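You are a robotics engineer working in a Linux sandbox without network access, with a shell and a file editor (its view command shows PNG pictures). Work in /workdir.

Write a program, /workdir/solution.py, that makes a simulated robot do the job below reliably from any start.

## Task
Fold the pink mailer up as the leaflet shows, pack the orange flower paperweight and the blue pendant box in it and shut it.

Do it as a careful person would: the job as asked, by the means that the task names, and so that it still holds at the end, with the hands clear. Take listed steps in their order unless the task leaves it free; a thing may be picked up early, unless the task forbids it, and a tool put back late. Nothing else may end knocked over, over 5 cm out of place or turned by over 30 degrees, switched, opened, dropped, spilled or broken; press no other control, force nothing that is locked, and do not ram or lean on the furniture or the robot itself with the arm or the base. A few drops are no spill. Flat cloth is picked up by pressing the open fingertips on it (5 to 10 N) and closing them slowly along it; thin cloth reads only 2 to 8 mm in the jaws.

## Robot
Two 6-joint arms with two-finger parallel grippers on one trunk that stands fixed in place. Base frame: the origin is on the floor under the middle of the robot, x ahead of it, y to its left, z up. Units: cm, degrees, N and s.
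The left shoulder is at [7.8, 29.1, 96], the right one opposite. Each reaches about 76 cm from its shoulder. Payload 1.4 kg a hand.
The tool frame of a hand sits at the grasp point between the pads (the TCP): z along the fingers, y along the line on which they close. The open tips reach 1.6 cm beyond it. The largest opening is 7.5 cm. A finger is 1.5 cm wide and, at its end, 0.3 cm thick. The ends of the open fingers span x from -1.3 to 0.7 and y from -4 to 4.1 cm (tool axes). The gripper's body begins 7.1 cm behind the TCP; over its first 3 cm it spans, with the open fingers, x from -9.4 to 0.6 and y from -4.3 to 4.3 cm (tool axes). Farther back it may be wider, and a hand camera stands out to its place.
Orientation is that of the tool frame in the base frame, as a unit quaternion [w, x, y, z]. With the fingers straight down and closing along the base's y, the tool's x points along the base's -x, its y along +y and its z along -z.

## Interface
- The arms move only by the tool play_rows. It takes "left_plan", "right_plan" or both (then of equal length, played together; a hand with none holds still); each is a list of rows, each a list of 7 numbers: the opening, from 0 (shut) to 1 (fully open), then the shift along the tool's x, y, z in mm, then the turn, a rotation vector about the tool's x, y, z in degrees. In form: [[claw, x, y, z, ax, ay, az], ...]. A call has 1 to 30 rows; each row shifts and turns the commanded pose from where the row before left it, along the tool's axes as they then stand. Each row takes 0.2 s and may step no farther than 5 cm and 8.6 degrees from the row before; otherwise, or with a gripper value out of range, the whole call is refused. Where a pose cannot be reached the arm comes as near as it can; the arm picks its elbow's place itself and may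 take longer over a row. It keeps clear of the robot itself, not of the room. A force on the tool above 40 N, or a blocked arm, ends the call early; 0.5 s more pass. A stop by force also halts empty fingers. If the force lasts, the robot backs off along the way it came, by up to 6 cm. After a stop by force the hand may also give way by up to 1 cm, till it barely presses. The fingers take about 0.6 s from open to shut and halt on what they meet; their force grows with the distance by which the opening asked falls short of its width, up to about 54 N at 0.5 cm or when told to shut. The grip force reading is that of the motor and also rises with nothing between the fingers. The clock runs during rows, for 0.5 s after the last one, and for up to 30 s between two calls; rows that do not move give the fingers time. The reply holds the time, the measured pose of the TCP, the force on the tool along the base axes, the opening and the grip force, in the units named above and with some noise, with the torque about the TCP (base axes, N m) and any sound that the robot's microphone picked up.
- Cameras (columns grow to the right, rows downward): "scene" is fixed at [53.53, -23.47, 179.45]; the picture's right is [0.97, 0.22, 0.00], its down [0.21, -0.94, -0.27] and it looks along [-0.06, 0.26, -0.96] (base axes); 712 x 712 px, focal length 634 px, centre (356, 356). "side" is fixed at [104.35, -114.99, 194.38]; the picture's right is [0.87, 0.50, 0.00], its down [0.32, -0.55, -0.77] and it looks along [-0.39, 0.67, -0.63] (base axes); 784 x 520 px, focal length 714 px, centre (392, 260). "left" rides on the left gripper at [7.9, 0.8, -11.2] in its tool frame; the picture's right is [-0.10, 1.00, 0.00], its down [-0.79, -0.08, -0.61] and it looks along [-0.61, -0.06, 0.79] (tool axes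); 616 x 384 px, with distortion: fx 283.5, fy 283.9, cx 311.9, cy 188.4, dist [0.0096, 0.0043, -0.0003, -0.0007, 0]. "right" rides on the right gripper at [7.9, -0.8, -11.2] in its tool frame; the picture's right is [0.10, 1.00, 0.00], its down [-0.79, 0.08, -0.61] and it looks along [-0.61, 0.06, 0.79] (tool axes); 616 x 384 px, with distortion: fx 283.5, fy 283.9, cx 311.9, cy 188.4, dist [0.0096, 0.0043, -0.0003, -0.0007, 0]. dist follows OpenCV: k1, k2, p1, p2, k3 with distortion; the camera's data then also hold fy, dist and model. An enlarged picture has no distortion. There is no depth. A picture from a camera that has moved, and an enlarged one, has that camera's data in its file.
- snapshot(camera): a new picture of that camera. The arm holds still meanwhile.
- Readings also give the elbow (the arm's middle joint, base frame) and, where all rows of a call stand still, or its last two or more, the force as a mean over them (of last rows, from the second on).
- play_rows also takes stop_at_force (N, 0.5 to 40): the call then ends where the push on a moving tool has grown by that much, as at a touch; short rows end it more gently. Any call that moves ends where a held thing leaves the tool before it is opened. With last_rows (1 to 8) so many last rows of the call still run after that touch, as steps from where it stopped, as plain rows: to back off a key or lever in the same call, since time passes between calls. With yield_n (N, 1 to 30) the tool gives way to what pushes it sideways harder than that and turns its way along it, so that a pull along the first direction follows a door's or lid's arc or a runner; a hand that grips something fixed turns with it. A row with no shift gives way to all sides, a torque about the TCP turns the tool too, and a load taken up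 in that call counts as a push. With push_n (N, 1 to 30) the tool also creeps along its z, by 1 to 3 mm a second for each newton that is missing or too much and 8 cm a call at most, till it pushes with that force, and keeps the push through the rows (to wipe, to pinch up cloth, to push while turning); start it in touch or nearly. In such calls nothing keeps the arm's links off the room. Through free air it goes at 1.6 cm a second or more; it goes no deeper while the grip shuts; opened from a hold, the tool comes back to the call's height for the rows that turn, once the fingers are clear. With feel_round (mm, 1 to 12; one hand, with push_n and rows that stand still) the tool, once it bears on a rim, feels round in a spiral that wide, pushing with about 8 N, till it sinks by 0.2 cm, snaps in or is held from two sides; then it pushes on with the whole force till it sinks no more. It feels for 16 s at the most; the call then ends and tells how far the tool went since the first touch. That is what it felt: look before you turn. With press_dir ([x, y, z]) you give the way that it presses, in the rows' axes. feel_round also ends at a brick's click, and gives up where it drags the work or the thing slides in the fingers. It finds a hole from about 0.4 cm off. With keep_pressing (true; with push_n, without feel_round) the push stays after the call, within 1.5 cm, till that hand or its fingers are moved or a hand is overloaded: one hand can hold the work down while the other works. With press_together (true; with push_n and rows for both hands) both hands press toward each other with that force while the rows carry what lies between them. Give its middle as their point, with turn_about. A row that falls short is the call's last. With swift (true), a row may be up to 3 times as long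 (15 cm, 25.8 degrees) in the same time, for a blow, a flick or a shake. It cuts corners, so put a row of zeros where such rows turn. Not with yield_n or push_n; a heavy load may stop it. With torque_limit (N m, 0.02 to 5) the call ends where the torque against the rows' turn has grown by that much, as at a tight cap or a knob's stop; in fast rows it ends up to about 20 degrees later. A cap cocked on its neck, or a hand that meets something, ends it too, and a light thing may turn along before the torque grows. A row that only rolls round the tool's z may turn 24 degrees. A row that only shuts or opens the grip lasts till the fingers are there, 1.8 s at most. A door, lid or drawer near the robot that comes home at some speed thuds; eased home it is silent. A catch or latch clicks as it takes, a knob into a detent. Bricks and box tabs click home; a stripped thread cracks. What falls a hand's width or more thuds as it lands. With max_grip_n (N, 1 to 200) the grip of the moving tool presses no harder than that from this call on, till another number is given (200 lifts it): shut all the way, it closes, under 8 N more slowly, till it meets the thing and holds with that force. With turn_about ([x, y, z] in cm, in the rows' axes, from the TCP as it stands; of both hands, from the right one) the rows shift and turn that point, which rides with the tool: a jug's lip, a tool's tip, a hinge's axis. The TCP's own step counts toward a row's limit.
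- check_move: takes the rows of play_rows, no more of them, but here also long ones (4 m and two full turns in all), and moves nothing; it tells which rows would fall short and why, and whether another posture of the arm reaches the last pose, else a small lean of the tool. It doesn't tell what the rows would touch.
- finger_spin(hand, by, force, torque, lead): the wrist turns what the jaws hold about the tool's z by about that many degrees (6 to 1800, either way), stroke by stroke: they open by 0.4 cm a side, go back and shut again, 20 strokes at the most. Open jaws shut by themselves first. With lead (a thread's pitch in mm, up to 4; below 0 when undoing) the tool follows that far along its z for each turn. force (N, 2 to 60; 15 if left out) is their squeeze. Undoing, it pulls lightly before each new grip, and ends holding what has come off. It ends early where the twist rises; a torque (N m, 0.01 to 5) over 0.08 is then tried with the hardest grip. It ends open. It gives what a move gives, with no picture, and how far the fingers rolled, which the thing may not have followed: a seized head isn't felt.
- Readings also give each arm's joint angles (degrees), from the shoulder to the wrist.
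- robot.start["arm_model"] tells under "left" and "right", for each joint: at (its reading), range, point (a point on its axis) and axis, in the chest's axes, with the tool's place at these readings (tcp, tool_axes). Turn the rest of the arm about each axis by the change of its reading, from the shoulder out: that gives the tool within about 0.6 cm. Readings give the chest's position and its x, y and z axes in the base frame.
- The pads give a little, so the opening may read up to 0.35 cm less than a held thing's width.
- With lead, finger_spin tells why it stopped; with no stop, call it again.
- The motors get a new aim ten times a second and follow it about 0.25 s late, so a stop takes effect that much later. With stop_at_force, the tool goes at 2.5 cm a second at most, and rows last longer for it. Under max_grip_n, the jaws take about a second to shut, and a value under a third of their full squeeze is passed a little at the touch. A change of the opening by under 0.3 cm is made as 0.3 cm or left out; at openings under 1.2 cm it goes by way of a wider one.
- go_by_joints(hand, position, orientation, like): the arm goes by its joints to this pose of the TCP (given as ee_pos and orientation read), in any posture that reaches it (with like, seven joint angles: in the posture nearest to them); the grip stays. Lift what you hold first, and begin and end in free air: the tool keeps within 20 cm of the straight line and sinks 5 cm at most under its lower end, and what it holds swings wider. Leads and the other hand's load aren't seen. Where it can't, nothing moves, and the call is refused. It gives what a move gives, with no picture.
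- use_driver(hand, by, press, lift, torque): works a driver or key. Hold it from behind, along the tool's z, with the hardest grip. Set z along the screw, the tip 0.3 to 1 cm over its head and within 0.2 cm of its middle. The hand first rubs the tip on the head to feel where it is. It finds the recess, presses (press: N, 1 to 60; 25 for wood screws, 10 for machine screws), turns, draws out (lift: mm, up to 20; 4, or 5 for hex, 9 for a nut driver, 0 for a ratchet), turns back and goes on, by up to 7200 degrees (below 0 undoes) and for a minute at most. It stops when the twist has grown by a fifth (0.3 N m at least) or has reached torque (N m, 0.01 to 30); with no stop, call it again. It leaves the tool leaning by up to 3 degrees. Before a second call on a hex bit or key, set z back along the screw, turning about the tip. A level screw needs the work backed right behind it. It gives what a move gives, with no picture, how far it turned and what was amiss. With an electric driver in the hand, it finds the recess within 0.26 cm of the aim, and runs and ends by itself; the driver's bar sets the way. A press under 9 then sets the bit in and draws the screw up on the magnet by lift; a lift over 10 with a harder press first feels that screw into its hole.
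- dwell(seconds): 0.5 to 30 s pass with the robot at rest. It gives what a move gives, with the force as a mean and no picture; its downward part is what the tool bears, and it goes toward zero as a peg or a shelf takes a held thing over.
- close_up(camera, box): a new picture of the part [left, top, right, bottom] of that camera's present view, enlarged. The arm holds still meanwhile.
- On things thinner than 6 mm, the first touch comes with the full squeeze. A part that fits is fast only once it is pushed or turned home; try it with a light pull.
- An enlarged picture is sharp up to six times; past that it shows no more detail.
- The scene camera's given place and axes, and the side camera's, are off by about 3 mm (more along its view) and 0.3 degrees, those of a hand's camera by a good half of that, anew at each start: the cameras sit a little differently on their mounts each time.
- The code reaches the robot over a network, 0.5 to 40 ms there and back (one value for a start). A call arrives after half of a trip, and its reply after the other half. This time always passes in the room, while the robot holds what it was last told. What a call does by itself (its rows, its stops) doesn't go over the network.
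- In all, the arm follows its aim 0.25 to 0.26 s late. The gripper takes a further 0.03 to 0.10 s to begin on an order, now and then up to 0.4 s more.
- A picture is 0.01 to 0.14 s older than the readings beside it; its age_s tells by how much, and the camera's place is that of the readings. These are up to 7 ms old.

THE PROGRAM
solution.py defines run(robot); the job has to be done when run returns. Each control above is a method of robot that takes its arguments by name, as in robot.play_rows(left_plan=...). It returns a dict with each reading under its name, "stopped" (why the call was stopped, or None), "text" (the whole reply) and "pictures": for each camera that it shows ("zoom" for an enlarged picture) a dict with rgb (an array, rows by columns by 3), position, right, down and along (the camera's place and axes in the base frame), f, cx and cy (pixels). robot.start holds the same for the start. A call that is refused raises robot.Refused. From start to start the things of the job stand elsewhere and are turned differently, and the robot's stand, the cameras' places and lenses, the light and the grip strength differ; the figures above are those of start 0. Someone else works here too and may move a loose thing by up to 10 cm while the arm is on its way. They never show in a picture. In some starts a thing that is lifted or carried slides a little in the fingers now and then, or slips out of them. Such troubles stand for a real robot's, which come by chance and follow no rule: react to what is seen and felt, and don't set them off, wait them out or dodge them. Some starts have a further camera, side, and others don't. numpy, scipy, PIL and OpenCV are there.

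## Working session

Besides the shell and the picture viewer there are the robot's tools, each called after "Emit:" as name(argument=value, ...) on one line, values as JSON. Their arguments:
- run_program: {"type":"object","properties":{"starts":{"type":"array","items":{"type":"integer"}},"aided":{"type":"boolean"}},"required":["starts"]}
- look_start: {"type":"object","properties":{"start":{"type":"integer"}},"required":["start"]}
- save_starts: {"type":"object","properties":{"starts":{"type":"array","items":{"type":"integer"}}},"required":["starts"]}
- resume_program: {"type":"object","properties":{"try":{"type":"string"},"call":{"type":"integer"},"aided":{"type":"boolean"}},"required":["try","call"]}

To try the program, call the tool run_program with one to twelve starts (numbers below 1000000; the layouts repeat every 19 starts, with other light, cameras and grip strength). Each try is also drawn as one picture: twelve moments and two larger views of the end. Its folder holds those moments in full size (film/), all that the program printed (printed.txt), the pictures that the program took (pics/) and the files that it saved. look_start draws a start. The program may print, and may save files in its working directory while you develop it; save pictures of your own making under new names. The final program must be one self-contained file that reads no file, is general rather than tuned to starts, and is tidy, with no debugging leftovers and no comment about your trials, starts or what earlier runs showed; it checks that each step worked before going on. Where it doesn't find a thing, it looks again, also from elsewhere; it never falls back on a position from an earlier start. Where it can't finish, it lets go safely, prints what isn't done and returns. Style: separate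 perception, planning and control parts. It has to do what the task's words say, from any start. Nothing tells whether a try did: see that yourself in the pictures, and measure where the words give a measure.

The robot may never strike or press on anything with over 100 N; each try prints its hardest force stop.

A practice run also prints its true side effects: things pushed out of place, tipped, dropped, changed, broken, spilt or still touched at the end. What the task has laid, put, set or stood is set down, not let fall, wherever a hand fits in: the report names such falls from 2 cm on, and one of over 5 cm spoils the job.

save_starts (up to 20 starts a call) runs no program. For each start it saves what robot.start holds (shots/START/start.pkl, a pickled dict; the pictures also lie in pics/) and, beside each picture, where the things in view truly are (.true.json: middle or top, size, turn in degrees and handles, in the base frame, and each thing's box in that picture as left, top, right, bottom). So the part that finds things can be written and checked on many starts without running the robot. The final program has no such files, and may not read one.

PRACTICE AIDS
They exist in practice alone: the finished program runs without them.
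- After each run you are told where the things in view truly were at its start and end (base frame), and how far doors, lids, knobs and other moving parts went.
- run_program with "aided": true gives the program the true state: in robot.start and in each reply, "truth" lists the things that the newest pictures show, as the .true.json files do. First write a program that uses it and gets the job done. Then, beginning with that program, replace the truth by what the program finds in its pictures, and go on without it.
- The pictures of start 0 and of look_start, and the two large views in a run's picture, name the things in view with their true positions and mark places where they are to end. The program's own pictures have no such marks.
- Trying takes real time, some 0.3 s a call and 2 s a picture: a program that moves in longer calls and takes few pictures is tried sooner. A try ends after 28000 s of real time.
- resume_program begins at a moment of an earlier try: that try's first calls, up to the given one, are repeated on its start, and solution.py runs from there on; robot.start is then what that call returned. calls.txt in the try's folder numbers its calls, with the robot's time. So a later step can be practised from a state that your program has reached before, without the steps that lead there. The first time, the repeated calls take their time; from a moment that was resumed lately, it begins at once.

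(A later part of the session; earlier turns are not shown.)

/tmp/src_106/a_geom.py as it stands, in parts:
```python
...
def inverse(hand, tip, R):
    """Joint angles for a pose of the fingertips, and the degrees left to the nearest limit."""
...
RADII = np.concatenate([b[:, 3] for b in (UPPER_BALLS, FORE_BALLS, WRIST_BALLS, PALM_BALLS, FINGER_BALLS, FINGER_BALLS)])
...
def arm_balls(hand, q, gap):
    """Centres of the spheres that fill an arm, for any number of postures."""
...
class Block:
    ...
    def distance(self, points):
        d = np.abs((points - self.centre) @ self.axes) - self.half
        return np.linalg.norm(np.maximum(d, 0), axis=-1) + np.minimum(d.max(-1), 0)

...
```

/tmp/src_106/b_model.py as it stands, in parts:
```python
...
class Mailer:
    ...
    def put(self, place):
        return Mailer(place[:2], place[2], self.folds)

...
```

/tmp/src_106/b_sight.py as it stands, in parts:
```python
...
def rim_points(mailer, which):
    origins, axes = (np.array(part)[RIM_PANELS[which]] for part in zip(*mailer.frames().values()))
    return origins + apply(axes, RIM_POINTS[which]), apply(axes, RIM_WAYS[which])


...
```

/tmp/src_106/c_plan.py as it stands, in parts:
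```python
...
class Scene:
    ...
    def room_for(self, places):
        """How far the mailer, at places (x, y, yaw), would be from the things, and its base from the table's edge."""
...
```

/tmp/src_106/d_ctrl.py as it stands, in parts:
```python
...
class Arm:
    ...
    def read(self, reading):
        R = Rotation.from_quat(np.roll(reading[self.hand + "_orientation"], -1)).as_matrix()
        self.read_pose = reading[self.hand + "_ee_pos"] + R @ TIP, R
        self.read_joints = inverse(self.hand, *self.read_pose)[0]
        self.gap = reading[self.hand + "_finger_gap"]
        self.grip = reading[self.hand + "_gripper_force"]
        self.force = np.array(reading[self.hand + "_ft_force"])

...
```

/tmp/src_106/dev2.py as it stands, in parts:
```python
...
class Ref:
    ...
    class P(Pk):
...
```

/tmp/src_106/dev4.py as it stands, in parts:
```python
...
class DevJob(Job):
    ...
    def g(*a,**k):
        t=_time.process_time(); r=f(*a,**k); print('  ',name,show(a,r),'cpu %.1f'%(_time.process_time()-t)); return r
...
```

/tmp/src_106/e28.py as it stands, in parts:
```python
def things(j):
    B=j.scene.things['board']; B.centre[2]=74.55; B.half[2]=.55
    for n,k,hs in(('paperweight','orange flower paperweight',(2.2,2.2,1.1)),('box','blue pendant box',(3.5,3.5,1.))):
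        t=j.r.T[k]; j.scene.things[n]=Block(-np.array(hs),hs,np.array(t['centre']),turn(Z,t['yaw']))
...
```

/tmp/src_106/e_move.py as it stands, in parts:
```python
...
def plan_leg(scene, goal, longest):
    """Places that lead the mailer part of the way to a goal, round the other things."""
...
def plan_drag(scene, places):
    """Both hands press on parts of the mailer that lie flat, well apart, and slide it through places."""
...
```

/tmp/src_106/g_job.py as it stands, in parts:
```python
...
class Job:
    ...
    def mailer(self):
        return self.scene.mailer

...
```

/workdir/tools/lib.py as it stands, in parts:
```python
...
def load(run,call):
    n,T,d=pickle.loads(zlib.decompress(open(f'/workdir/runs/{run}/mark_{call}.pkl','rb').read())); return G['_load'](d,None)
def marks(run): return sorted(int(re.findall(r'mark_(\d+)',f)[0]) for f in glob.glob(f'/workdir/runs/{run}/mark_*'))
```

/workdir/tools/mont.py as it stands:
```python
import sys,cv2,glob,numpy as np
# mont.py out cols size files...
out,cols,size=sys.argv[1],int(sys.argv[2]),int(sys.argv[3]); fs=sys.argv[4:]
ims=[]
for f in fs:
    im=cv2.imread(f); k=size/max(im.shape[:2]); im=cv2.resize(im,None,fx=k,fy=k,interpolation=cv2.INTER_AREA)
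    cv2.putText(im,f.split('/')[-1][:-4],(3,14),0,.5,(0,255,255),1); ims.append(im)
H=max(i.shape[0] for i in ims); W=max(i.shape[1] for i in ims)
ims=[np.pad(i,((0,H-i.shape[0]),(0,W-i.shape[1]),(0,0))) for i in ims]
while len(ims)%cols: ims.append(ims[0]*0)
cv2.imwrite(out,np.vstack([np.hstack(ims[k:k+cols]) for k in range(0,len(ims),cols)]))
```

```bash
cd /workdir && ./py <<'EOF'
from lib import *
run='106_start110'
last=None
for n in marks(run):
    _,T,d=pickle.loads(zlib.decompress(open(f'/workdir/runs/{run}/mark_{n}.pkl','rb').read()))
    job=load(run,n)
    k=[x for x in T if 'board' in x]
    t=T[k[0]] if k else None
    s=(np.round(t['centre'][:2],1).tolist(),round(t['yaw'])) if t else None
    b=job.board
    lf=[x for x in T if 'leaflet' in x]
    if s!=last: print(n,s,'seen',None if b is None else (np.round(b.foot[:2],1),round(b.yaw)),np.round(job.mailer.place,1),[(np.round(T[x]['centre'][:2],1)) for x in lf])
    last=s
EOF
cat src/c_plan.py
```

```text
58 ([46.1, -10.1], 39) seen (array([46.2, -9.7]), 130) [ 30.2  13.2 -17.8] [array([56.2, 37.8])]
147 ([41.6, -12.6], 63) seen (array([ 41.1, -12.3]), 153) [ 28.8  16.8 -88.6] [array([56.3, 37.8])]


# ============================================================================ planning

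REST = np.array([-9, -12, 102, 78, 72, -66.0])  # an arm that is out of the way, with its camera on the work
NO_LOAD = np.zeros(6)
FLEX = 0.06  # cm by which a hand sinks, unread, for each newton with which its fingertips press down
EASY, FAIR, RISKY = 35, 60, 120  # costs of plans; from 46 on, some margin is used up


class Stuck(Exception):
    """A step can't be planned or didn't work."""


class Moved(Stuck):
    """A thing isn't where it was seen."""


def hand_attitudes():
    leans = [np.eye(3)]
    for tilt in range(8, 73, 8):
        count = 4 * max(2, round(tilt / 8 + 0.6))
        leans += [turn(np.array([cos(a), sin(a), 0]), tilt) for a in np.arange(count) * 360 / count]
    return np.array([lean @ turn(Z, roll) @ FINGERS_DOWN for lean in leans for roll in range(0, 360, 30)])


ATTITUDES = hand_attitudes()


def tip_reach(R, way, gap=0.0):
    """How far the fingertips' ends stand out from their middle along a way."""
    along = np.abs(way @ R)
    return 0.55 * along[..., 0] + (0.22 + gap / 2) * along[..., 1]


class Scene:
    """What the arms have to keep clear of."""

    def __init__(self, mailer, things, table=None):
        self.mailer, self.things, self.table = mailer, things, table
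        self.misreadings = {hand: Misreading(hand) for hand in SIDE}
        self.misses = []  # the poses in which the jaws have missed an item

    def having(self, mailer):
        scene = copy.copy(self)
        scene.mailer = mailer
        return scene

    def without(self, name):
        scene = copy.copy(self)
        scene.things = {other: block for other, block in self.things.items() if other != name}
        return scene

    def distance(self, points):
        """How far points are from the table, the mailer and the things."""
        things = [block.distance(points) for block in self.things.values()]
        return np.min([points[..., 2] - TABLE, *self.mailer.distances(points).values(), *things], 0)

    def room_for(self, places):
        """How far the mailer, at places (x, y, yaw), would be from the things, and its base from the table's edge."""
        mailer, places = self.mailer, np.asarray(places, float)
        if 30 < mailer.folds["back wall"] < 48:  # the sloping lid gives way upward
            mailer = mailer.folded({"back wall": 48})
        origins, axes = np.insert(places[..., None, :2], 2, TABLE, -1), transpose(turn(Z, places[..., 2]))
        rim = origins + (rim_points(mailer, slice(None, None, 7))[0] - mailer.origin) @ mailer.axes @ axes
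        base = origins + PANELS["base"][3] @ axes
        outside = [block for block in self.things.values() if np.linalg.norm(block.centre - mailer.origin) > WALL_U]
        return np.min([-self.table.distance(base).max(-1)] + [BEAM.distance(rim).min(-1)] + [block.room_beside(rim).min(-1) for block in outside], 0)

    def clearance(self, balls, mailer=None, touching=(), other=None):
        """Spare room of arm postures, in cm beyond what is needed."""
        room, near_tip = trunk_clearance(balls)[..., None], np.minimum(0.12 * FROM_TIP, 1)
        for name, block in self.things.items():
            gaps = block.distance(balls) - RADII - near_tip
            room = np.minimum(room, np.where(FROM_TIP < 8, 9, gaps) if name in touching else gaps)
        gaps = balls[..., 2] - TABLE
        for name, distance in (mailer or self.mailer).distances(balls).items():
            gaps = np.minimum(gaps, np.where(FROM_TIP < 7, 9, distance) if name in touching else distance)
        gaps = (gaps - RADII) / np.maximum(near_tip, 0.3) - 0.6
        room = np.minimum(room, np.where(FROM_TIP < (2 if touching else 0), 9, gaps)).min(-1)
        return room if other is None else np.minimum(room, arm_clearance(balls, other))


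def trunk_clearance(balls):
    shoulders = np.where(np.arange(len(RADII)) < len(UPPER_BALLS) + len(FORE_BALLS), np.inf, LEFT_SHOULDER.distance(np.abs(balls)))
    return (np.min([BEAM.distance(balls), MAST.distance(balls), shoulders], 0) - RADII)[..., 2:].min(-1) - 2


def arm_clearance(balls, other):
    """Spare room between postures of one arm and one or more of the other."""
    other = other.reshape(-1, 3)
    other = np.c_[other, np.resize(RADII, len(other))]
    other = np.float32(other[np.unique(np.round(other / 0.6), axis=0, return_index=True)[1]])
    near, far = np.float32(balls - other[0, :3]).reshape(-1, 3), other[:, :3] - other[0, :3]
    near, far = np.c_[near, (near**2).sum(1), np.ones_like(near[:, 0])], np.c_[-2 * far, np.ones_like(far[:, 0]), (far**2).sum(1)]
    gaps = [(np.sqrt(np.abs(near[first:first + 256] @ far.T)) - other[:, 3]).min(1) for first in range(0, len(near), 256)]
    return (np.concatenate(gaps).reshape(balls.shape[:-1]) - RADII).min(-1) - 1.3


def tightness(room):
    return np.where(room < 0, 40 - 20 * room, 0) + 1.5 * np.maximum(2 - room, 0) ** 2


class Station:
    """A place that the fingertips have to pass, with what is asked of the hand there.

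    place and liking are functions of the hand's attitudes; liking is a cost, about 1 for a fair one.
    load is the push that is planned there, strain the hardest that it may come to.
    """

    def __init__(self, place, liking, gap=0.0, mailer=None, touching=(), load=NO_LOAD, steady=1.0, turned=np.eye(3), attitudes=None):
        self.place = place if callable(place) else lambda R: np.broadcast_to(place, R.shape[:-1])
        self.liking, self.gap, self.mailer, self.touching, self.steady = liking, gap, mailer, touching, steady
        self.load, self.turned, self.attitudes = np.r_[load, 0, 0, 0][:6], turned, attitudes
        self.strain, self.alone = self.load, False  # alone: passed only while the other arm rests

    def straining(self, more):
        station = copy.copy(self)
        station.strain = self.strain + np.r_[more, 0, 0, 0][:6]
        return station


class Course:
    """The attitudes in which one hand can pass a row of stations.

    A soft arm pushes by being sent beyond where it is, so that posture needs room as well as the true one.
    """

    def __init__(self, scene, hand, stations, attitudes=None, keep=360):
        self.hand, self.stations, self.options = hand, stations, []
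        usual = scene.mailer.axes @ ATTITUDES if attitudes is None else attitudes
        for station in stations:
            attitudes = usual if station.attitudes is None else station.attitudes
            R = station.turned @ attitudes
            tips = station.place(R)
            q, spare = inverse(hand, tips, R)
            cost = station.liking(R) + tightness((spare - 7) / 5)
            best = np.argsort(cost)[:keep]
            best = best[cost[best] <= max(35, cost.min())]
            sent = scene.misreadings[hand].reading(tips[best], R[best])
            sent += give(hand, sent, station.strain)
            balls = arm_balls(hand, np.stack([q[best], sent], 1), station.gap)
            flexed = balls[:, 0] + FLEX * min(station.strain[2], 0) * (FROM_TIP > 8)[:, None] * Z
            room = np.minimum(scene.clearance(flexed, station.mailer, station.touching), trunk_clearance(balls[:, 1]) + 0.5)
            cost = cost[best] + tightness(np.minimum(room, (to_limits(sent) - 3) / 2))
            self.options.append((cost, q[best], tips[best], attitudes[best], balls if station.strain.any() else balls[:, :1]))

    def best(self, other=None, start=None):
        """(cost, poses, spheres) of the best way through, past the other arm's spheres; its worst station counts most."""
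        total, trail, before, costs = None, [], None, []
        for station, (cost, q, _, R, balls) in zip(self.stations, self.options):
            if other is not None and not station.alone:
                cost = cost + tightness(arm_clearance(balls, other).min(-1))
            costs.append(cost)
            if total is None:
                total = cost if start is None else cost + np.abs(q - start).max(1) / 120
            else:
                swing = np.degrees(np.arccos(np.clip((np.einsum("aij,bij->ab", R, before[1]) - 1) / 2, -1, 1)))
                jump = np.abs(q[:, None] - before[0]).max(-1)
                step = total + station.steady * (swing / 25 + (swing / 22) ** 2) + 50 * (jump > 70)
                trail.append(step.argmin(1))
                total = cost + step.min(1)
            before = q, R
        picks = [total.argmin()]
        for back in trail[::-1]:
            picks.insert(0, back[picks[0]])
        chosen = [[part[k] for part in option] for option, k in zip(self.options, picks)]
        poses = [Pose(c[2], s.turned @ c[3], s.gap, s.load) for c, s in zip(chosen, self.stations)]
        return max(cost[k] for cost, k in zip(costs, picks)) + 0.2 * total.min(), poses, np.array([c[4][[0, -1]] for c in chosen])


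class Pose:
    """An aim for one hand: fingertips, attitude, opening and the push (N, N cm) to exert."""

    def __init__(self, tip, R, gap, load=NO_LOAD):
        self.tip, self.R, self.gap, self.load = np.array(tip, float), R, gap, np.r_[load, 0, 0, 0][:6]

    def but(self, shift=0.0, gap=None, load=None):
        return Pose(self.tip + shift, self.R, self.gap if gap is None else gap, self.load if load is None else load)

    def turned(self, pivot, T):
        return Pose(pivot + T @ (self.tip - pivot), T @ self.R, self.gap, self.load)

    def distance(self, other):
        return np.linalg.norm(other.tip - self.tip) + np.linalg.norm(rot_log(self.R.T @ other.R)) / 15 + abs(other.gap - self.gap) / 2

    def toward(self, other, share):
        R = self.R @ rot_exp(share * rot_log(self.R.T @ other.R))
        return Pose(self.tip + share * (other.tip - self.tip), R, other.gap, self.load + share * (other.load - self.load))


def finely(poses, step):
    path = poses[:1]
    for a, b in zip(poses, poses[1:]):
        count = int(max(np.linalg.norm(b.tip - a.tip), np.linalg.norm(rot_log(a.R.T @ b.R)) / 25) / step) + 1
        path += [a.toward(b, (k + 1) / count) for k in range(count)]
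    return path


def plan_transit(scene, hand, start, goal, gap, other, cargo=None):
    """Joint angles that lead an arm, with any points that it carries, from one posture to another through free air."""

    def room(q):
        spare = scene.clearance(arm_balls(hand, q, gap), other=other)
        if cargo is None:
            return spare
        tips, R = forward(hand, q)
        return np.minimum(spare, scene.distance(tips[:, None] + cargo @ transpose(R)).min(-1) - 0.6)

    nodes = [start, goal, REST]
    for end in (start, goal):
        tip, R = forward(hand, end)
        home = unit((forward(hand, REST)[0] - tip) * [1, 1, 0])
        for shift in (4 * Z, 10 * Z, 18 * Z, -6 * R[:, 2], 6 * home + 3 * Z, 10 * home + 12 * Z, 5 * X + 6 * Z):
            nodes.append(inverse(hand, tip + shift, R)[0])
    chance = np.random.default_rng(0)
    mix = chance.dirichlet([1, 1, 0.7], 90) @ np.array(nodes[:3])
    nodes = np.r_[nodes, mix + chance.normal(0, [12, 14, 14, 18, 18, 25], mix.shape)]
    spare = room(nodes)
    usable = (spare > 1) & (nodes > JOINT_RANGE[:, 0] + 6).all(1) & (nodes < JOINT_RANGE[:, 1] - 6).all(1) & (nodes[:, 2] > 30)
    usable[:2] = True
    nodes, spare = nodes[usable], spare[usable]
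    length = (np.abs(nodes[:, None] - nodes) * [1.5, 1.5, 1.5, 1, 1, 0.8]).max(-1) + 8
    checked = set()
    for _ in range(250):
        route = shortest_route(length)
        if route is None:
            break
        for a, b in zip(route, route[1:]):
            if (a, b) not in checked:
                checked.add((a, b))
                share = np.linspace(0, 1, int(length[a, b] / 3) + 2)
                ramp = share * length[a, b] / 15
                need = np.minimum(np.minimum(spare[a] - 0.2 + ramp, spare[b] - 0.2 + ramp[::-1]), 1)
                if (room(nodes[a] + share[:, None] * (nodes[b] - nodes[a])) < need).any():
                    length[a, b] = length[b, a] = np.inf
                    break
        else:
            return nodes[route[1:]]
    raise Stuck(f"no free way for the {hand} arm")


def shortest_route(length):
    """The shortest way from node 0 to node 1 of a graph, or None."""
    total, back = length[0].copy(), np.zeros(len(length), int)
    for _ in range(5):
        step = total[:, None] + length
        better = step.min(0) < total
        back, total = np.where(better, step.argmin(0), back), np.minimum(total, step.min(0))
    route = [1]
    while route[0]:
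        route.insert(0, back[route[0]])
    return route if np.isfinite(total[1]) else None
```

```bash
cd /workdir && grep -n "plan_move" runs/106_start110/printed.txt | head -3 | cut -c1-300; ls runs/106_start110/pics | grep png | awk -F_ '$1>=130 && $1<=150' | tr '\n' ' '; python3 tools/log.py 106_start110 136 147 | cut -c1-220; grep -n "def drag" -A22 src/f_skills.py
```

```text
31:   plan_move (array([ 26.19,  17.02, -59.98]), 'left', np.float64(0.3), [array([ 3.  , -4.88,  3.29])]) cpu 0.8
36:   plan_move (array([ 28.65,  16.76, -95.36]), 'left', np.float64(8.2), [array([-11.5 ,   0.  ,   0.52]), array([17.  , -0.  ,  0.38])]) cpu 2.9
41:   plan_move (array([ 28.65,  16.76, -95.36]), 'left', np.float64(1.8), [array([-3.  , -4.91,  3.29])]) cpu 0.9
145_zoom.png 146_zoom.png 147_zoom.png 148_scene.png 137 drag>travel
138 approach>travel
140 drag>move_both |L -8.1,7.8,0.5 lag 0.3,0.5,3.1 ld 0,0,0 f 2,2,-1 g 0.00/43 |R 15.2,-8.2,0.3 lag 0.3,-0.0,3.1 ld 0,0,0 f -0,2,1 g 0.00/42
141 drag>move_both |L -7.7,8.6,3.3 lag -0.1,-0.2,0.2 ld 0,0,0 f -0,0,3 g 0.00/44 |R 15.2,-8.4,3.1 lag 0.3,0.1,0.3 ld 0,0,0 f 0,0,3 g 0.00/42
142 rest>travel
143 rest>travel
317:    def drag(self, scene, plan, press=DRAG_PRESS):
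318-        routes = {"left": plan.poses, "right": plan.hold_poses}
319-        self.travel(scene, "left", routes["left"][0])
320-        self.approach(scene, "right", routes["right"][0])
321-
322-        def pressed(poses):
323-            sliding = [b.but(load=press * (TABLE_FRICTION * unit(b.tip - a.tip) - Z)) for a, b in zip(poses[1:], poses[2:])]
324-            return [poses[1], poses[1].but(load=-press * Z), *sliding, sliding[-1], poses[-1], poses[-1].but(3 * Z)]
325-
326-        self.move_both({hand: pressed(poses) for hand, poses in routes.items()}, step=0.8)
327-
328-    def take_item(self, scene, plan, spot):
329-        """Grips an item, after looking on the way down whether it is still in its place; gives the hand's pose."""
330-        hand, item, arm = plan.hand, plan.item, self.arms[plan.hand]
331-        above, take = plan.poses[:2]
332-        self.travel(scene, hand, above)
333-        for lower in (take.but(2.8 * Z), None):
334-            seen = spot(self.eyes.view(hand), item.name) or spot(self.eyes.view("scene"), item.name)
335-            off = np.inf if seen is None else np.linalg.norm(seen.foot - item.foot)
336-            if self.failures < (5 if seen else 2) and (seen or lower) and (off > 1.5 or item.name == BOX and abs(wrap(seen.yaw - item.yaw, 180)) > 12):
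337-                raise Moved(f"the {item.name} isn't where it was")
338-            if off < 1.5:
339-                take = plan.poses[1].but(take.R[:, 1] * ((seen.foot - item.foot) @ take.R[:, 1]))
```

```bash
cd /workdir && ls runs/106_start110/pics | grep scene.png | head -20 | tr '\n' ' '; python3 tools/mont.py pics/m.png 2 600 runs/106_start110/pics/137_scene.png runs/106_start110/pics/148_scene.png; ./py <<'EOF'
from lib import *
job=load('106_start110',136); sc=job.scene
print(sc.mailer.place, {k:round(v) for k,v in sc.mailer.folds.items() if abs(v)>2})
b=sc.things['board']; print(b.centre,b.half,b.axes[:2,:2])
places=plan_leg(sc,np.array([28.65,16.76,-95.36]),16); print(places, sc.room_for(places))
p=plan_drag(sc,places)
for a,c in zip(p.poses,p.hold_poses):
    q=inverse('right',c.tip,c.R)[0]; B=arm_balls('right',q,0); g=b.distance(B)-RADII
    print(np.round(c.tip,1),np.round(c.R[:,2],2),np.round(g.min(),1),g.argmin())
EOF
```

```text
000_scene.png 004_scene.png 071_scene.png 090_scene.png 108_scene.png 148_scene.png 163_scene.png 175_scene.png 190_scene.png 206_scene.png 221_scene.png 254_scene.png 259_scene.png 284_scene.png 297_scene.png 311_scene.png 336_scene.png 351_scene.png 366_scene.png 401_scene.png [ 26.42  17.32 -59.74] {'front wall': 94, 'right front ear': -39, 'left front ear': -38}
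[ 41.09 -12.32  74.55] [11.    6.5   0.55] [[-0.89 -0.45]
 [ 0.45 -0.89]]
[[ 26.42  17.32 -59.74]
 [ 26.22  17.42 -70.57]
 [ 26.02  17.52 -81.4 ]
 [ 25.81  17.62 -92.23]
 [ 28.65  16.76 -95.36]] [0.47 0.69 1.33 2.12 0.8 ]
[35.   2.6 76.9] [-0.07  0.12 -0.99] 4.4 30
[35.   2.6 74.4] [-0.07  0.12 -0.99] 3.5 31
[31.9  1.4 74.4] [-0.07  0.12 -0.99] 2.9 46
[28.6  0.7 74.4] [-0.07  0.12 -0.99] 5.2 48
[25.2  0.6 74.4] [-0.07  0.12 -0.99] 8.1 50
[27.1 -0.2 74.4] [-0.07  0.12 -0.99] 6.1 48[ WARN:0@0.007] global loadsave.cpp:275 findDecoder imread_('runs/106_start110/pics/137_scene.png'): can't open/read file: check file path/integrity
Traceback (most recent call last):
  File "/workdir/tools/mont.py", line 6, in <module>
    im=cv2.imread(f); k=size/max(im.shape[:2]); im=cv2.resize(im,None,fx=k,fy=k,interpolation=cv2.INTER_AREA)
                                 ^^^^^^^^
AttributeError: 'NoneType' object has no attribute 'shape'
```

View /workdir/pics/m.png

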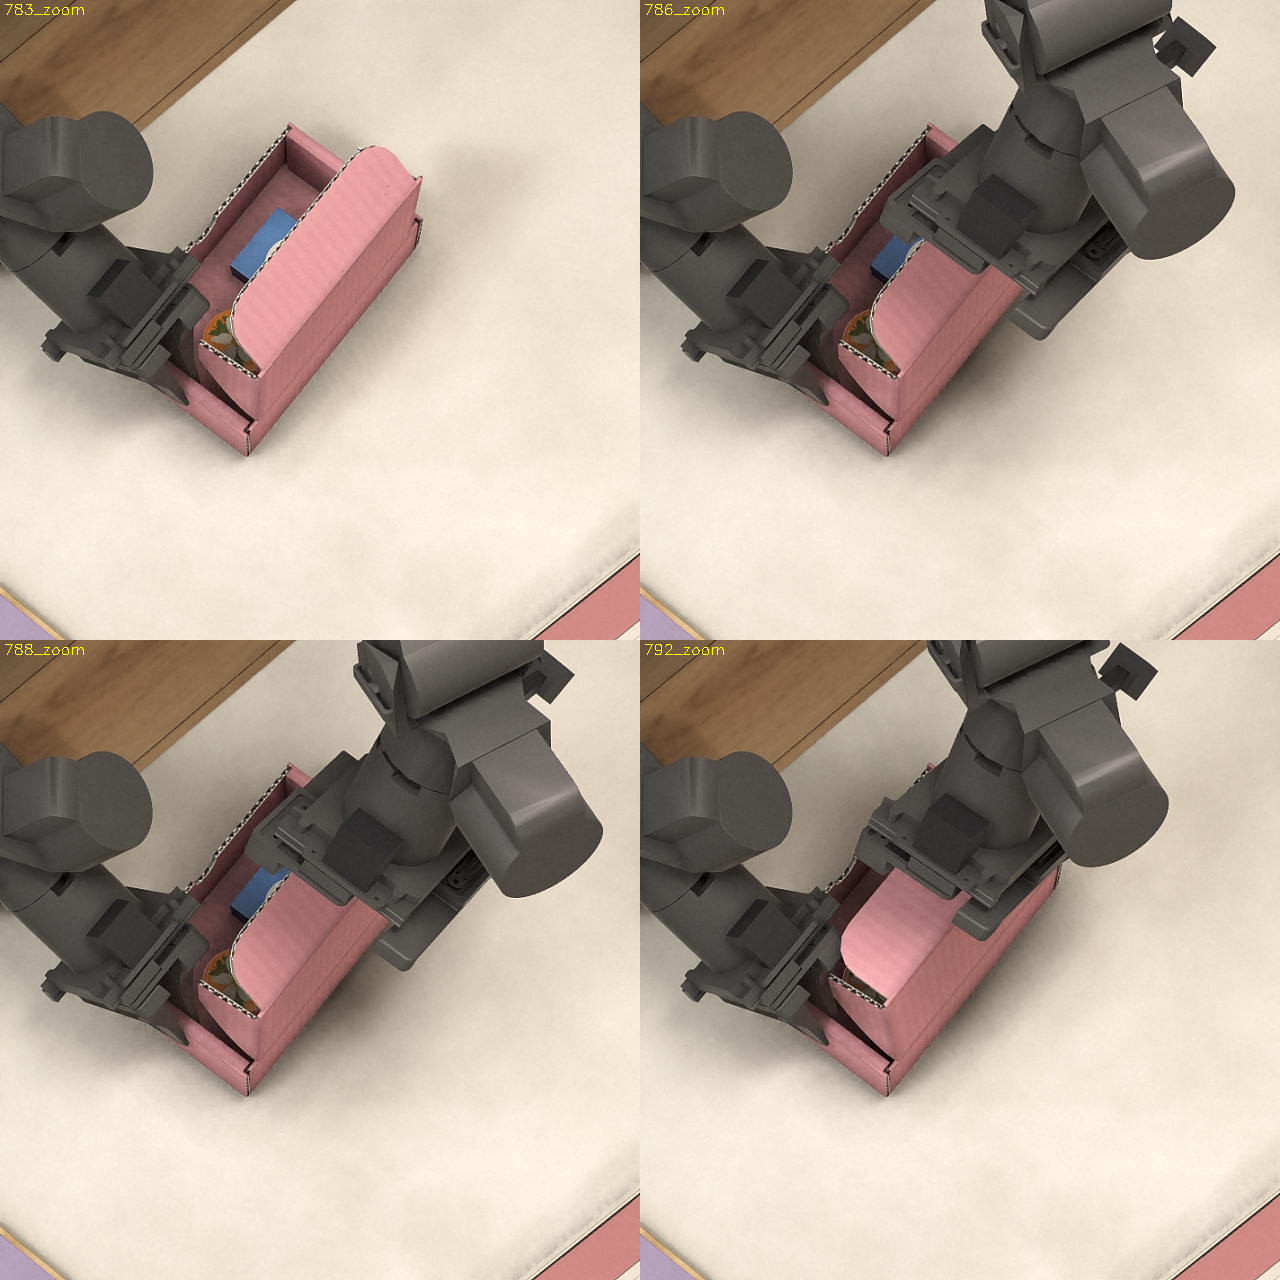

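```bash
cd /workdir && python3 tools/log.py 106_start110 123 136 | cut -c1-220; grep -n "def shift" -A14 src/f_skills.py; grep -n "def room_beside" -A12 src/*.py; ./py <<'EOF'
from lib import *
job=load('106_start110',123); sc=job.scene
print(sc.mailer.place, {k:round(v) for k,v in sc.mailer.folds.items() if abs(v)>2})
b=sc.things['board']; print(b.centre,b.half,b.axes[:2,:2])
places=plan_leg(sc,np.array([28.65,16.76,-95.36]),16); print(places, sc.room_for(places))
fine=np.concatenate([np.linspace(a,c,5)[:-1] for a,c in zip(places,places[1:])]); print(np.round(sc.room_for(fine),1))
im=np.full((800,800,3),255,np.uint8); P=lambda p:(int((p[0]-0)*11),int((50-p[1])*11))
for k,pl in enumerate(places):
    for p in rim_points(sc.mailer.put(pl),slice(None))[0]: cv2.circle(im,P(p),1,(50*k,0,255-50*k),-1)
for name,blk in sc.things.items():
    if name in('wall',): continue
    c=np.array([blk.centre+blk.axes@(blk.half*s) for s in product((-1,1),repeat=3)]); cv2.polylines(im,[cv2.convexHull(np.int32([P(p) for p in c]))],True,(0,140,0),1)
cv2.imwrite('pics/m.png',im)
EOF
```

```text
124 approach>travel
126 enter>trim |L 3.1,-4.6,7.6 lag -0.1,0.1,0.2 ld 0,0,0 f 2,1,3 g 3.40/0
127 shift>enter |L 2.8,-4.9,3.3 lag 0.2,-0.0,0.0 ld 0,0,0 f -1,-0,-3 g 3.40/0
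128 pinch>set_jaws |L 2.8,-4.9,3.1 lag 0.2,0.1,0.2 ld 0,0,0 f -0,-1,-4 g 0.27/25
129 shift |L -6.5,-4.3,3.2 lag 0.1,-0.3,0.1 ld 0,0,0 f -5,3,2 g 0.27/26
130 shift>let_go |L -6.6,-4.2,3.2 lag 0.2,-0.4,0.1 ld 0,0,0 f -4,2,3 g 3.36/0
131 shift>let_go |L -5.7,-4.3,7.5 lag -0.4,0.0,0.3 ld 0,0,0 f 1,0,3 g 3.36/0
132 rest>travel
300:    def shift(self, scene, plan):
301-        hand, poses = plan.hand, plan.poses
302-        self.approach(scene, hand, poses[0])
303-        self.enter(hand, poses[1:2], 1.5)
304-        self.pinch(hand, 20)
305-        self.move(hand, [pose.but(gap=0) for pose in poses[2:]], step=1.5, swing=4)
306-        self.let_go(hand, way=(poses[0].tip - poses[1].tip) @ poses[1].R)
307-
308-    def pull_out(self, scene, plan):
309-        hand, (above, *sliding) = plan.hand, plan.poses
310-        pull = np.r_[TABLE_FRICTION * 2 * DRAG_PRESS * unit(sliding[-1].tip - sliding[0].tip), 0, 0, 0]
311-        self.take_hold(scene, plan)
312-        self.travel(scene, hand, above)
313-        self.move(hand, [sliding[0].but(load=NO_LOAD), sliding[0]] + [pose.but(load=pose.load + pull) for pose in sliding + sliding[-1:]], step=0.5)
314-        self.let_go(hand)
src/a_geom.py:195:    def room_beside(self, points):
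src/a_geom.py-196-        """Like distance; but for points within, how far they would have to go sideways to get out."""
src/a_geom.py-197-        d = np.abs((points - self.centre) @ self.axes) - self.half
src/a_geom.py-198-        return np.where(d.max(-1) < 0.2, d[..., :2].max(-1), self.distance(points))
src/a_geom.py-199-
src/a_geom.py-200-
src/a_geom.py-201-BEAM = Block((-7.5, -43, 79.8), (16.4, 43, 85.8))
src/a_geom.py-202-MAST = Block((-7, -5, 85), (3, 5, 160))
src/a_geom.py-203-LEFT_SHOULDER = Block((1, 25.5, 85), (11.5, 34.5, 101))
[ 30.94  14.38 -17.75] {'front wall': 95, 'lid': 2, 'right front ear': -39, 'right outer wall': -3, 'left front ear': -39, 'left back ear': 3}
[46.16 -9.67 74.55] [11.    6.5   0.55] [[-0.64 -0.77]
 [ 0.77 -0.64]]
[[ 30.94  14.38 -17.75]
 [ 29.75  15.04 -28.31]
 [ 28.56  15.7  -38.87]
 [ 27.37  16.36 -49.42]
 [ 26.19  17.02 -59.98]] [ 1.06 -0.29 -0.31  0.24  0.63]
[ 1.1  0.7  0.4  0.2 -0.3 -1.1 -0.9 -0.6 -0.3 -0.2 -0.1  0.   0.2  0.4  0.7  0.6]
```

View /workdir/pics/m.png

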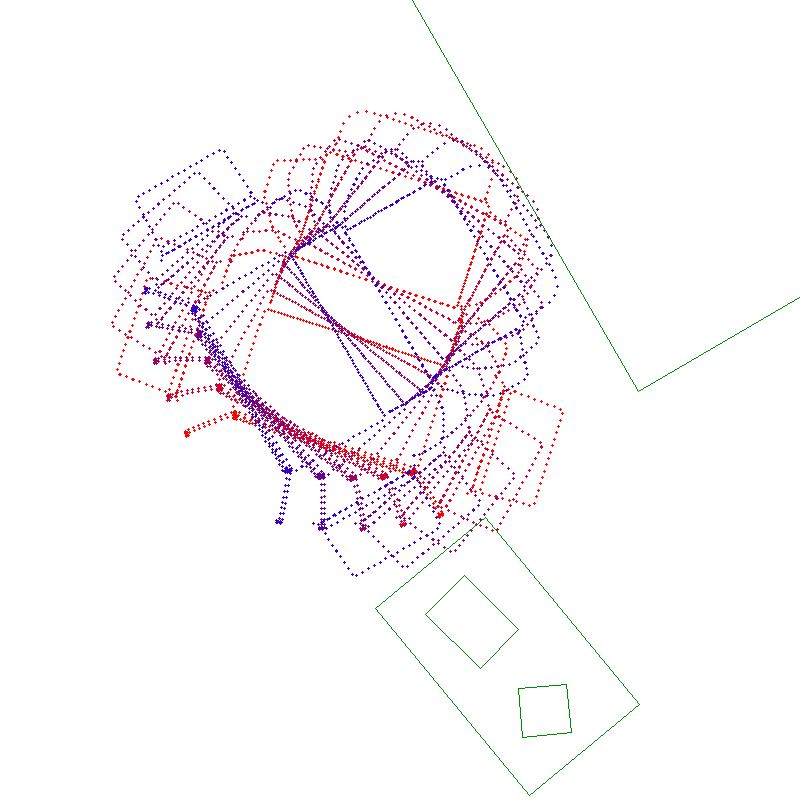

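```bash
cd /workdir && python3 tools/log.py 106_start101 356 456 | grep -v travel | cut -c1-200 | awk 'NR<=34 || NR%4==0'
```

```text
359 take_hold>enter |L -8.4,5.3,3.8 lag -0.1,0.2,-0.0 ld 0,0,0 f 0,-1,-2 g 3.04/0
360 pinch>set_jaws |L -8.4,5.3,3.7 lag -0.1,0.1,0.0 ld 0,0,0 f 1,3,-3 g 0.24/26
361 fold_side>take_hold |L -8.5,2.2,2.6 lag -0.0,0.6,0.2 ld 0,0,-13 f 1,5,-20 g 0.24/26
364 crease_top>trim |R 20.9,-1.1,2.9 lag 0.5,0.0,-0.2 ld 0,0,0 f -2,8,-1 g 0.00/35
365 fold_side>crease_top |R 19.0,-1.2,0.7 lag -0.3,0.1,-0.0 ld 0,0,0 f -4,10,-3 g 0.00/36
366 steer>work |L -8.5,1.9,2.2 lag -0.0,0.8,0.7 ld 0,0,-13 f 1,3,-16 g 0.24/27 |R 17.2,-1.4,2.5 lag -0.6,0.3,1.1 ld 0,0,0 f -3,1,3 g 0.00/36
367 steer>work |L -8.5,1.9,2.1 lag -0.0,0.9,0.7 ld 0,-0,-13 f 1,2,-15 g 0.24/27 |R 16.9,-1.4,2.9 lag -0.3,0.3,0.7 ld -0,0,1 f -2,-1,4 g 0.00/36
368 steer>work |L -8.5,1.8,2.0 lag -0.0,0.9,0.8 ld 1,-0,-13 f 1,3,-15 g 0.24/27 |R 16.6,-1.3,3.3 lag -0.0,0.3,0.3 ld -1,0,2 f -1,-0,3 g 0.00/36
369 steer>work |L -8.5,1.8,2.0 lag -0.0,0.9,0.8 ld 0,-0,-13 f 1,-0,-14 g 0.24/26 |R 16.4,-1.0,3.6 lag 0.2,-0.1,-0.0 ld -0,0,2 f -1,1,3 g 0.00/36
371 steer>work |L -8.5,1.9,2.0 lag 0.0,0.9,0.8 ld 0,0,-13 f 0,3,-14 g 0.24/27 |R 15.6,-1.3,4.2 lag -0.9,0.2,1.8 ld 0,0,0 f 1,-9,4 g 0.00/35
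372 steer>work |L -8.4,1.9,2.0 lag -0.0,0.9,0.8 ld 1,-0,-13 f 2,3,-13 g 0.24/26 |R 15.3,-1.2,5.0 lag -0.5,0.1,1.0 ld -1,0,2 f -0,-5,4 g 0.00/36
373 steer>work |L -8.4,1.9,2.0 lag -0.0,0.9,0.8 ld 1,-0,-13 f 2,3,-14 g 0.24/26 |R 11.8,-1.1,8.2 lag 0.2,0.1,-0.5 ld -1,0,2 f -1,-3,-3 g 0.00/36
374 steer>work |L -8.4,1.9,2.0 lag -0.1,0.9,0.8 ld 1,-0,-13 f 3,4,-15 g 0.24/26 |R 11.6,-1.3,8.4 lag 0.4,0.2,-0.7 ld -1,0,2 f -1,-3,-0 g 0.00/35
375 steer>work |L -8.4,1.9,2.0 lag -0.1,0.9,0.8 ld 1,-0,-13 f 1,3,-15 g 0.24/26 |R 9.1,-1.3,8.9 lag -0.1,0.2,-0.5 ld -1,0,1 f -2,-1,-4 g 0.00/35
376 steer>work |L -8.4,1.8,2.0 lag -0.1,0.9,0.8 ld 1,-1,-13 f 2,1,-16 g 0.24/26 |R 8.8,-1.0,9.2 lag 0.2,-0.1,-0.8 ld -1,1,1 f -1,-2,-3 g 0.00/36
377 steer>work |L -8.4,1.8,2.0 lag -0.1,0.9,0.8 ld 1,-1,-13 f 2,2,-15 g 0.24/27 |R 7.0,-0.9,8.4 lag -0.1,-0.2,-0.6 ld -1,1,0 f -6,8,-6 g 0.00/35
378 steer>work |L -8.4,1.8,2.0 lag -0.1,0.9,0.8 ld 1,-1,-13 f 3,1,-14 g 0.24/27 |R 6.9,-0.9,8.4 lag 0.0,-0.2,-0.6 ld -1,1,-1 f -7,7,-6 g 0.00/36
379 steer>work |L -8.4,1.9,2.0 lag -0.1,0.9,0.8 ld 2,-1,-13 f 3,3,-15 g 0.24/27 |R 6.6,-0.8,8.0 lag 0.2,-0.2,-0.8 ld -2,1,-1 f -6,4,-6 g 0.00/35
380 steer>work |L -8.4,1.9,2.0 lag -0.1,0.9,0.8 ld 1,-1,-13 f 3,3,-13 g 0.24/26 |R 6.6,-0.9,8.0 lag 0.2,-0.2,-0.8 ld -1,1,-2 f -4,4,-7 g 0.00/35
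381 steer>work |L -8.4,1.8,2.0 lag -0.1,0.9,0.8 ld 1,-1,-13 f 2,1,-15 g 0.24/27 |R 6.8,-0.9,7.5 lag 0.3,-0.2,-0.9 ld -1,1,-3 f -3,6,-9 g 0.00/35
382 steer>work |L -8.5,1.8,2.0 lag 0.0,0.9,0.9 ld 1,-0,-13 f 0,2,-13 g 0.24/27 |R 7.0,-0.9,7.3 lag 0.1,-0.2,-0.7 ld -1,0,-3 f -3,5,-9 g 0.00/35
383 steer>work |L -8.4,1.8,2.0 lag -0.1,0.9,0.9 ld 0,-0,-13 f 1,2,-13 g 0.24/27 |R 7.0,-0.9,7.2 lag 0.1,-0.1,-0.6 ld -0,0,-4 f -1,2,-7 g 0.00/35
384 steer>work |L -8.4,1.8,2.0 lag -0.0,0.9,0.9 ld 0,-0,-13 f 1,3,-14 g 0.24/27 |R 7.0,-1.0,7.0 lag 0.1,-0.1,-0.4 ld -0,0,-4 f -0,1,-8 g 0.00/35
385 crease_top>work |L -8.2,1.9,2.0 lag -0.3,0.9,0.8 ld 2,0,-13 f 1,3,-11 g 0.24/27 |R 6.5,-1.7,5.4 lag 0.3,0.6,0.5 ld -3,-0,-26 f -4,5,-26 g 0.00/35
386 crease_top>wait
387 crease_top>work |L -8.5,1.9,2.0 lag -0.0,0.8,0.8 ld 0,0,-13 f -1,1,-13 g 0.24/26 |R 10.7,-1.6,8.9 lag 0.0,0.2,0.7 ld 0,0,0 f 3,-6,5 g 0.00/36
390 roll_in>trim |R 11.3,-0.5,7.4 lag 0.0,0.5,0.3 ld 0,0,0 f -4,6,-2 g 7.50/0
391 roll_in>trim |R 11.4,-0.3,7.3 lag -0.1,0.3,0.4 ld 0,0,0 f -4,7,-3 g 7.50/0
392 steer>work |L -8.5,1.9,2.0 lag -0.0,0.9,0.9 ld 0,0,-13 f -1,1,-12 g 0.24/26 |R 9.1,-0.5,4.6 lag -0.1,0.5,0.3 ld 0,0,0 f -6,5,-3 g 7.50/0
393 steer>work |L -8.5,1.9,2.0 lag 0.0,0.9,0.9 ld 0,-1,-13 f -0,-0,-13 g 0.24/26 |R 8.9,-0.1,4.9 lag 0.1,0.1,-0.1 ld -0,1,-0 f -5,7,-2 g 7.50/0
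394 steer>work |L -8.4,1.8,2.0 lag -0.1,0.9,0.8 ld 2,-1,-13 f 3,-0,-13 g 0.24/26 |R 7.7,0.1,6.0 lag -0.3,-0.1,0.2 ld -2,1,0 f -5,3,3 g 7.50/0
395 steer>work |L -8.4,1.8,2.0 lag -0.1,0.9,0.9 ld 2,-1,-13 f 2,2,-13 g 0.24/26 |R 7.6,0.2,6.1 lag -0.2,-0.2,0.1 ld -2,1,0 f -3,2,2 g 7.50/0
396 steer>work |L -8.4,1.9,2.0 lag -0.1,0.9,0.9 ld 4,-0,-13 f 4,2,-13 g 0.24/26 |R 7.1,0.1,6.2 lag -0.8,-0.1,0.5 ld -4,0,-0 f -12,8,-4 g 7.50/0
397 steer>work |L -8.3,1.9,1.9 lag -0.2,0.9,0.9 ld 5,-1,-13 f 5,2,-13 g 0.24/26 |R 7.0,0.1,6.2 lag -0.8,-0.1,0.4 ld -5,1,-0 f -11,5,-3 g 7.50/0
399 steer>work |L -8.6,1.7,1.9 lag 0.2,1.0,0.9 ld 6,-1,-13 f 7,-4,-13 g 0.24/27 |R 7.8,-0.7,4.5 lag -0.9,0.7,1.5 ld -6,1,-1 f -6,-1,3 g 5.25/22
403 steer>work |L -8.7,1.5,1.8 lag 0.2,1.3,1.0 ld 5,-3,-13 f 7,-2,-13 g 0.25/27 |R 6.6,-0.5,4.1 lag 0.2,0.5,-0.4 ld -5,3,-1 f -14,11,-4 g 5.30/48
407 steer>work |L -8.7,1.4,1.7 lag 0.2,1.4,1.1 ld 3,-4,-13 f 4,-3,-14 g 0.26/27 |R 6.5,0.3,3.5 lag 1.0,-0.3,-0.9 ld -3,4,-4 f -11,10,-5 g 5.29/47
411 steer>work |L -8.5,1.3,1.7 lag 0.0,1.5,1.2 ld 1,-3,-13 f 1,-3,-12 g 0.26/27 |R 8.0,0.3,2.7 lag -0.1,-0.3,-0.4 ld -1,3,-5 f -7,6,-6 g 5.28/47
415 roll_in>work |L -8.5,1.6,1.7 lag -0.0,1.2,1.1 ld 2,0,-13 f 1,1,-6 g 0.28/13 |R 7.3,-0.3,4.2 lag 1.1,0.3,-0.8 ld -2,-0,3 f 9,-6,2 g 3.42/14
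419 roll_in>work |L -8.7,1.4,1.8 lag 0.2,1.1,0.8 ld 2,0,-13 f 3,-4,-16 g 0.22/51 |R 7.1,-0.4,3.7 lag 1.0,0.4,-1.3 ld -2,-0,0 f -8,5,1 g 4.01/1
423 roll_in>work |L -8.6,1.7,1.9 lag 0.1,0.9,0.8 ld 2,0,-13 f 3,-1,-13 g 0.26/17 |R 7.4,-0.4,4.4 lag 1.0,0.4,-0.3 ld -2,-0,3 f 10,-7,4 g 3.38/12
427 roll_in>work |L -8.6,1.6,1.8 lag 0.1,0.9,0.8 ld 2,0,-13 f 2,-2,-13 g 0.25/22 |R 7.4,-0.4,4.4 lag 1.0,0.4,-0.5 ld -2,-0,3 f 9,-6,4 g 3.44/15
431 roll_in>work |L -8.6,1.6,1.8 lag 0.1,0.8,0.6 ld 2,0,-13 f 2,-5,-16 g 0.21/51 |R 6.8,-0.3,3.6 lag 1.2,0.3,-1.2 ld -2,-0,0 f -14,9,-2 g 3.99/0
435 roll_in>work |L -8.6,1.6,1.8 lag 0.1,0.7,0.6 ld 2,0,-13 f 3,-3,-12 g 0.26/18 |R 7.4,-0.4,4.4 lag 1.0,0.4,-0.4 ld -2,-0,3 f 10,-6,4 g 3.43/9
439 roll_in>let_go |R 8.1,-2.9,6.0 lag 0.4,0.0,-0.1 ld 0,0,0 f 7,-6,2 g 7.50/0
445 rest>send_afresh
```

```bash
cd /workdir && sed -n 259,299p src/f_skills.py; sed -n 285,372p src/e_steps.py
```

```text
    def roll_in(self, scene, plan, slip):
        """Rolls a creased side flap in and rocks the jaws on it; tells whether its tab clicked home."""
        hand, arm = plan.hand, self.arms[plan.hand]
        self.travel(scene, hand, plan.rolling[0].but(slip))
        self.trim(hand)
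        self.steer(hand, [pose.but(slip) for pose in plan.rolling[1:]], 6, step=0.6)
        self.heard = ""
        level, farthest = (pose.but(slip) for pose in plan.rocking)
        for grip in (12, 15, 19, 15):
            if plan.propped and grip == 15:  # the back ear has to make way for the wall's top
                self.held = self.held.turned(scene.mailer.at(0, HALF_DEPTH), turn(scene.mailer.way(1, 0), SNUG - PROPPED))
            tilted = self.short_of_helper(hand, level, farthest)
            self.work(hand, [tilted.but(gap=arm.gap + 0.6)] * 2, swing=3, max_grip_n=200)
            self.work(hand, [tilted] * 3, max_grip_n=grip)
            for _ in range(2):  # one stroke lifts the tab over the base, the other sinks it into its slot
                self.work(hand, [level.but((arm.tip - level.tip) * Z + 0.2 * Z, load=level.load + np.r_[3 * Z, 0, 0, 0])] * 2, swing=2)
                self.work(hand, [tilted.but(load=tilted.load - np.r_[1.5 * Z, 0, 0, 0])] * 2, swing=2)
                if "click" in self.heard:
                    break
            if "click" in self.heard:
                break
        self.work(hand, [level.but(load=NO_LOAD)], swing=2)
        self.let_go(hand, PINCH_GAP if "click" in self.heard else FULL_GAP)
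        return "click" in self.heard

    def fold_side(self, scene, plan):
        """Creases and rolls in a side flap, following the mailer where it slides meanwhile."""
        self.take_hold(scene, plan)
        standing = scene.mailer.folded({BACK: PROPPED} if plan.propped else {})

        def followed():
            slip = self.eyes.slip(standing)
            return scene.having(standing.put(standing.place + slip)), plan, slip

        if plan.creasing:
            self.crease_top(*followed())
            standing = standing.folded(dict(zip(side_flap(plan.hand), CREASED)))
        if self.roll_in(*followed()):
            self.locked.add(plan.hand)
        self.let_go(self.helper)

    if is_front:  # the ear would jam on the base if its wall tipped inward
        mailer = mailer.folded({FRONT: 86})
        holds = pinching(mailer, FRONT, [(-s * u, -8.2) for u in (3, 5.5)], [mailer])
    else:
        holds = holding_blank(mailer, -s, [mailer])
    angles = np.r_[mailer.folds[ear], fold_angles(mailer.folds[ear] + 10, top, 27)]
    wall = mailer.folds[PANELS[ear][0]]
    first = np.clip((1.1 + 1.9 * cos(wall)) / max(sin(wall), 0.1), 2.4, 4)  # keeps the fingertips off the table
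    heights = np.interp(angles, [0, 60, 150], [first, 2.4, 1.6])
    stations = [pushing(mailer.folded({ear: angle}), ear, s * min(13 - 0.4 * height, 12), (-1 if is_front else 1) * (HALF_DEPTH + height))
                for angle, height in zip(angles, heights)]
    strained = [station.straining(3.5 * station.mailer.facing(ear)) for station in stations[1:]]
    plan = plan_with_help(scene, ear.split()[0], round_the_edge(stations[0], ear) + strained, holds)
    return as_sweep(plan, mailer, ear, angles[1:], 1, np.full(len(angles) - 1, 9))


def propping(mailer, ear, states):
    """The hold that pinches a folded back ear and turns the back wall upright by it."""
    mailer, s, start = mailer.folded({ear: 90}), outward(ear), mailer.folds[BACK]
    grip = lambda angle: mailer.folded({BACK: angle}).on(ear, s * 11.1, 7.6)
    touching, across = (ear, ear.replace("back", "front")), mailer.way(1, 0)
    stations = [Station(lambda R: grip(start) - 4.5 * R[..., 2], whichever, 3, mailer, touching), Station(grip(start), whichever, 3, mailer, touching, steady=50)]
    steps = [(angle, force, mailer.folded({BACK: angle})) for angle, force in zip(np.linspace(start, PROPPED, 4)[1:], (6, 11, 13))]
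    for angle, force, state in steps + [(SNUG, 13, states[-1])] + [(PROPPED, 13, state) for state in states]:
        stations.append(Station(grip(angle), whichever, CARD, state, touching, -force * Z, RIGID, about_back_crease(mailer, angle)))
    for station in stations[:4]:
        station.alone = True
    return Hold(stations, swung(with_jaws(across, -Z), across, range(-20, 31, 2)), press=2, pinch=28)


def crease_top_stations(mailer, side):
    """Shut fingers raise a side flap from under its edge, and end lying across the top of its outer wall."""
    s, (outer, top, inner), v = outward(side), side_flap(side), -1
    out = mailer.way(s, 0)
    touching = (outer, top, inner, side + " front ear", side + " back ear")
    leaning = lambda lean: swung(swung(with_jaws(out, -Z), np.cross(Z, out), [lean]), Z, range(-36, 37, 6))
    liking = lambda R: (R[..., 0] @ out / 0.4) ** 2
    station = lambda place, lean, state: Station(place, liking, 0, state, touching, steady=3, attitudes=leaning(lean))
    stations = [station(mailer.at(s * u, v, height), 42, mailer) for u, height in ((21.3, 2.7), (21, 0.7), (18.6, 0.7))]
    for folds, reach, lean in (((12, 8, 36), 2.8, 45), ((32, 8, 38), 2.7, 55), ((55, 8, 36), 2.6, 65), ((78, 7, 33), 2.6, 75), ((90, 10, 45), 2.4, 80), ((90, 12, 58), 2.2, 83)):
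        state = mailer.folded(dict(zip((outer, top, inner), folds)))
        stations.append(station(on_face(state.on(inner, s * (INNER_U + reach), v), -state.facing(inner), CARD / 2), lean, state))
    stations.append(station(mailer.at(s * 7.1, v, 6.6), 83, mailer.folded({outer: 90, top: 17, inner: 75})).straining(-28 * Z - 9 * out))
    stations.append(station(mailer.at(s * 6.8, v, 5.9), 80, mailer.folded({outer: 90, top: 90, inner: 40})).straining(-26 * Z - 3 * out))
    return stations


def roll_stations(mailer, side):
    """Open jaws take a creased side flap between them, stand its outer wall up and swing its inner wall down."""
    s, (outer, top, inner) = outward(side), side_flap(side)
    out = mailer.way(s, 0)
    touching = (outer, top, inner, side + " front ear", side + " back ear")
    forward_leans = swung(with_jaws(out, -Z), mailer.way(1, 0), range(0, 45, 3))
    inward = lambda tilt: Z * sin(tilt) - out * cos(tilt)

    def station(place, tilt, gap, state, load):
        return Station(place, lambda R: (R[..., 2, 0] / 0.9) ** 2, gap, state, touching, load, 3, turn(np.cross(Z, out), tilt), forward_leans)

    stations, start = [], mailer.folds[outer]
    for angle, reach, spare, force, tilt in ((start, 7.5, 0.9, 0, 38), (start, 3.8, 0.8, 0, 38), (start / 2 + 45, 3.8, 0, 2, 41), (90, 3.9, 0, 3.5, 44)):
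        state = mailer.folded({outer: angle})
        outer_tip = state.on(outer, s * (WALL_U + reach), 0, -CARD / 2 - spare)
        stations.append(station(outer_tip + inward(tilt) * FULL_GAP / 2, tilt, FULL_GAP, state, force * state.facing(outer)))
    stations.append(station(outer_tip + inward(42) * 2.9, 42, 5.8, state, force * state.facing(outer)))
    for swing, reach, tilt in ((88, 3.8, 32), (115, 3.7, 20), (135, 3.6, 10), (150, 3.5, 4), (163, 3.4, 0)):
        state = mailer.folded({outer: 90, top: 0.55 * swing, inner: 0.45 * swing})
        inner_tip = state.on(inner, s * (INNER_U + reach), 0, -CARD)
        gap = (WALL_U + CARD / 2 - (inner_tip - mailer.origin) @ out) / cos(tilt)
        stations.append(station(inner_tip - inward(tilt) * gap / 2, tilt, gap, state, -3 * out - 1.5 * Z))
    return stations + [station(mailer.at(s * 8.4, 0, 2.4), -5, 1.5, mailer.folded(dict(zip(side_flap(side), ROLLED))), -1.5 * out)]


def plan_side(scene, side):
    """Creases a side flap's top unless that is done, and rolls the flap in."""
    outer, top, inner = side_flap(side)
    s, mailer = outward(side), scene.mailer
    standing = mailer.folded({BACK: PROPPED + 2})
    first = crease_top_stations(standing, side) if mailer.folds[top] < 30 else []
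    second = roll_stations(standing.folded(dict(zip(side_flap(side), CREASED))) if first else standing, side)
    second[0].steady = 0
    states = [second[k].mailer for k in (3, 6, 8)]
    propped = mailer.folds[OTHER[side] + " outer wall"] < 80
    holds = [propping(mailer, OTHER[side] + " back ear", states)] if propped else pinching_side(mailer, OTHER[side], states)
    plan = plan_with_help(scene, side, first + second, holds)
    plan.propped = propped
    plan.creasing, plan.rolling, last = plan.poses[:len(first)], plan.poses[len(first):-1], plan.poses[-1]
    plan.rocking = [Pose(last.tip - mailer.way(s * shift, 0), turn(mailer.way(0, s), tilt) @ last.R, 0, last.load) for shift, tilt in ((0, 7), (0.4, -7))]
    return plan
```

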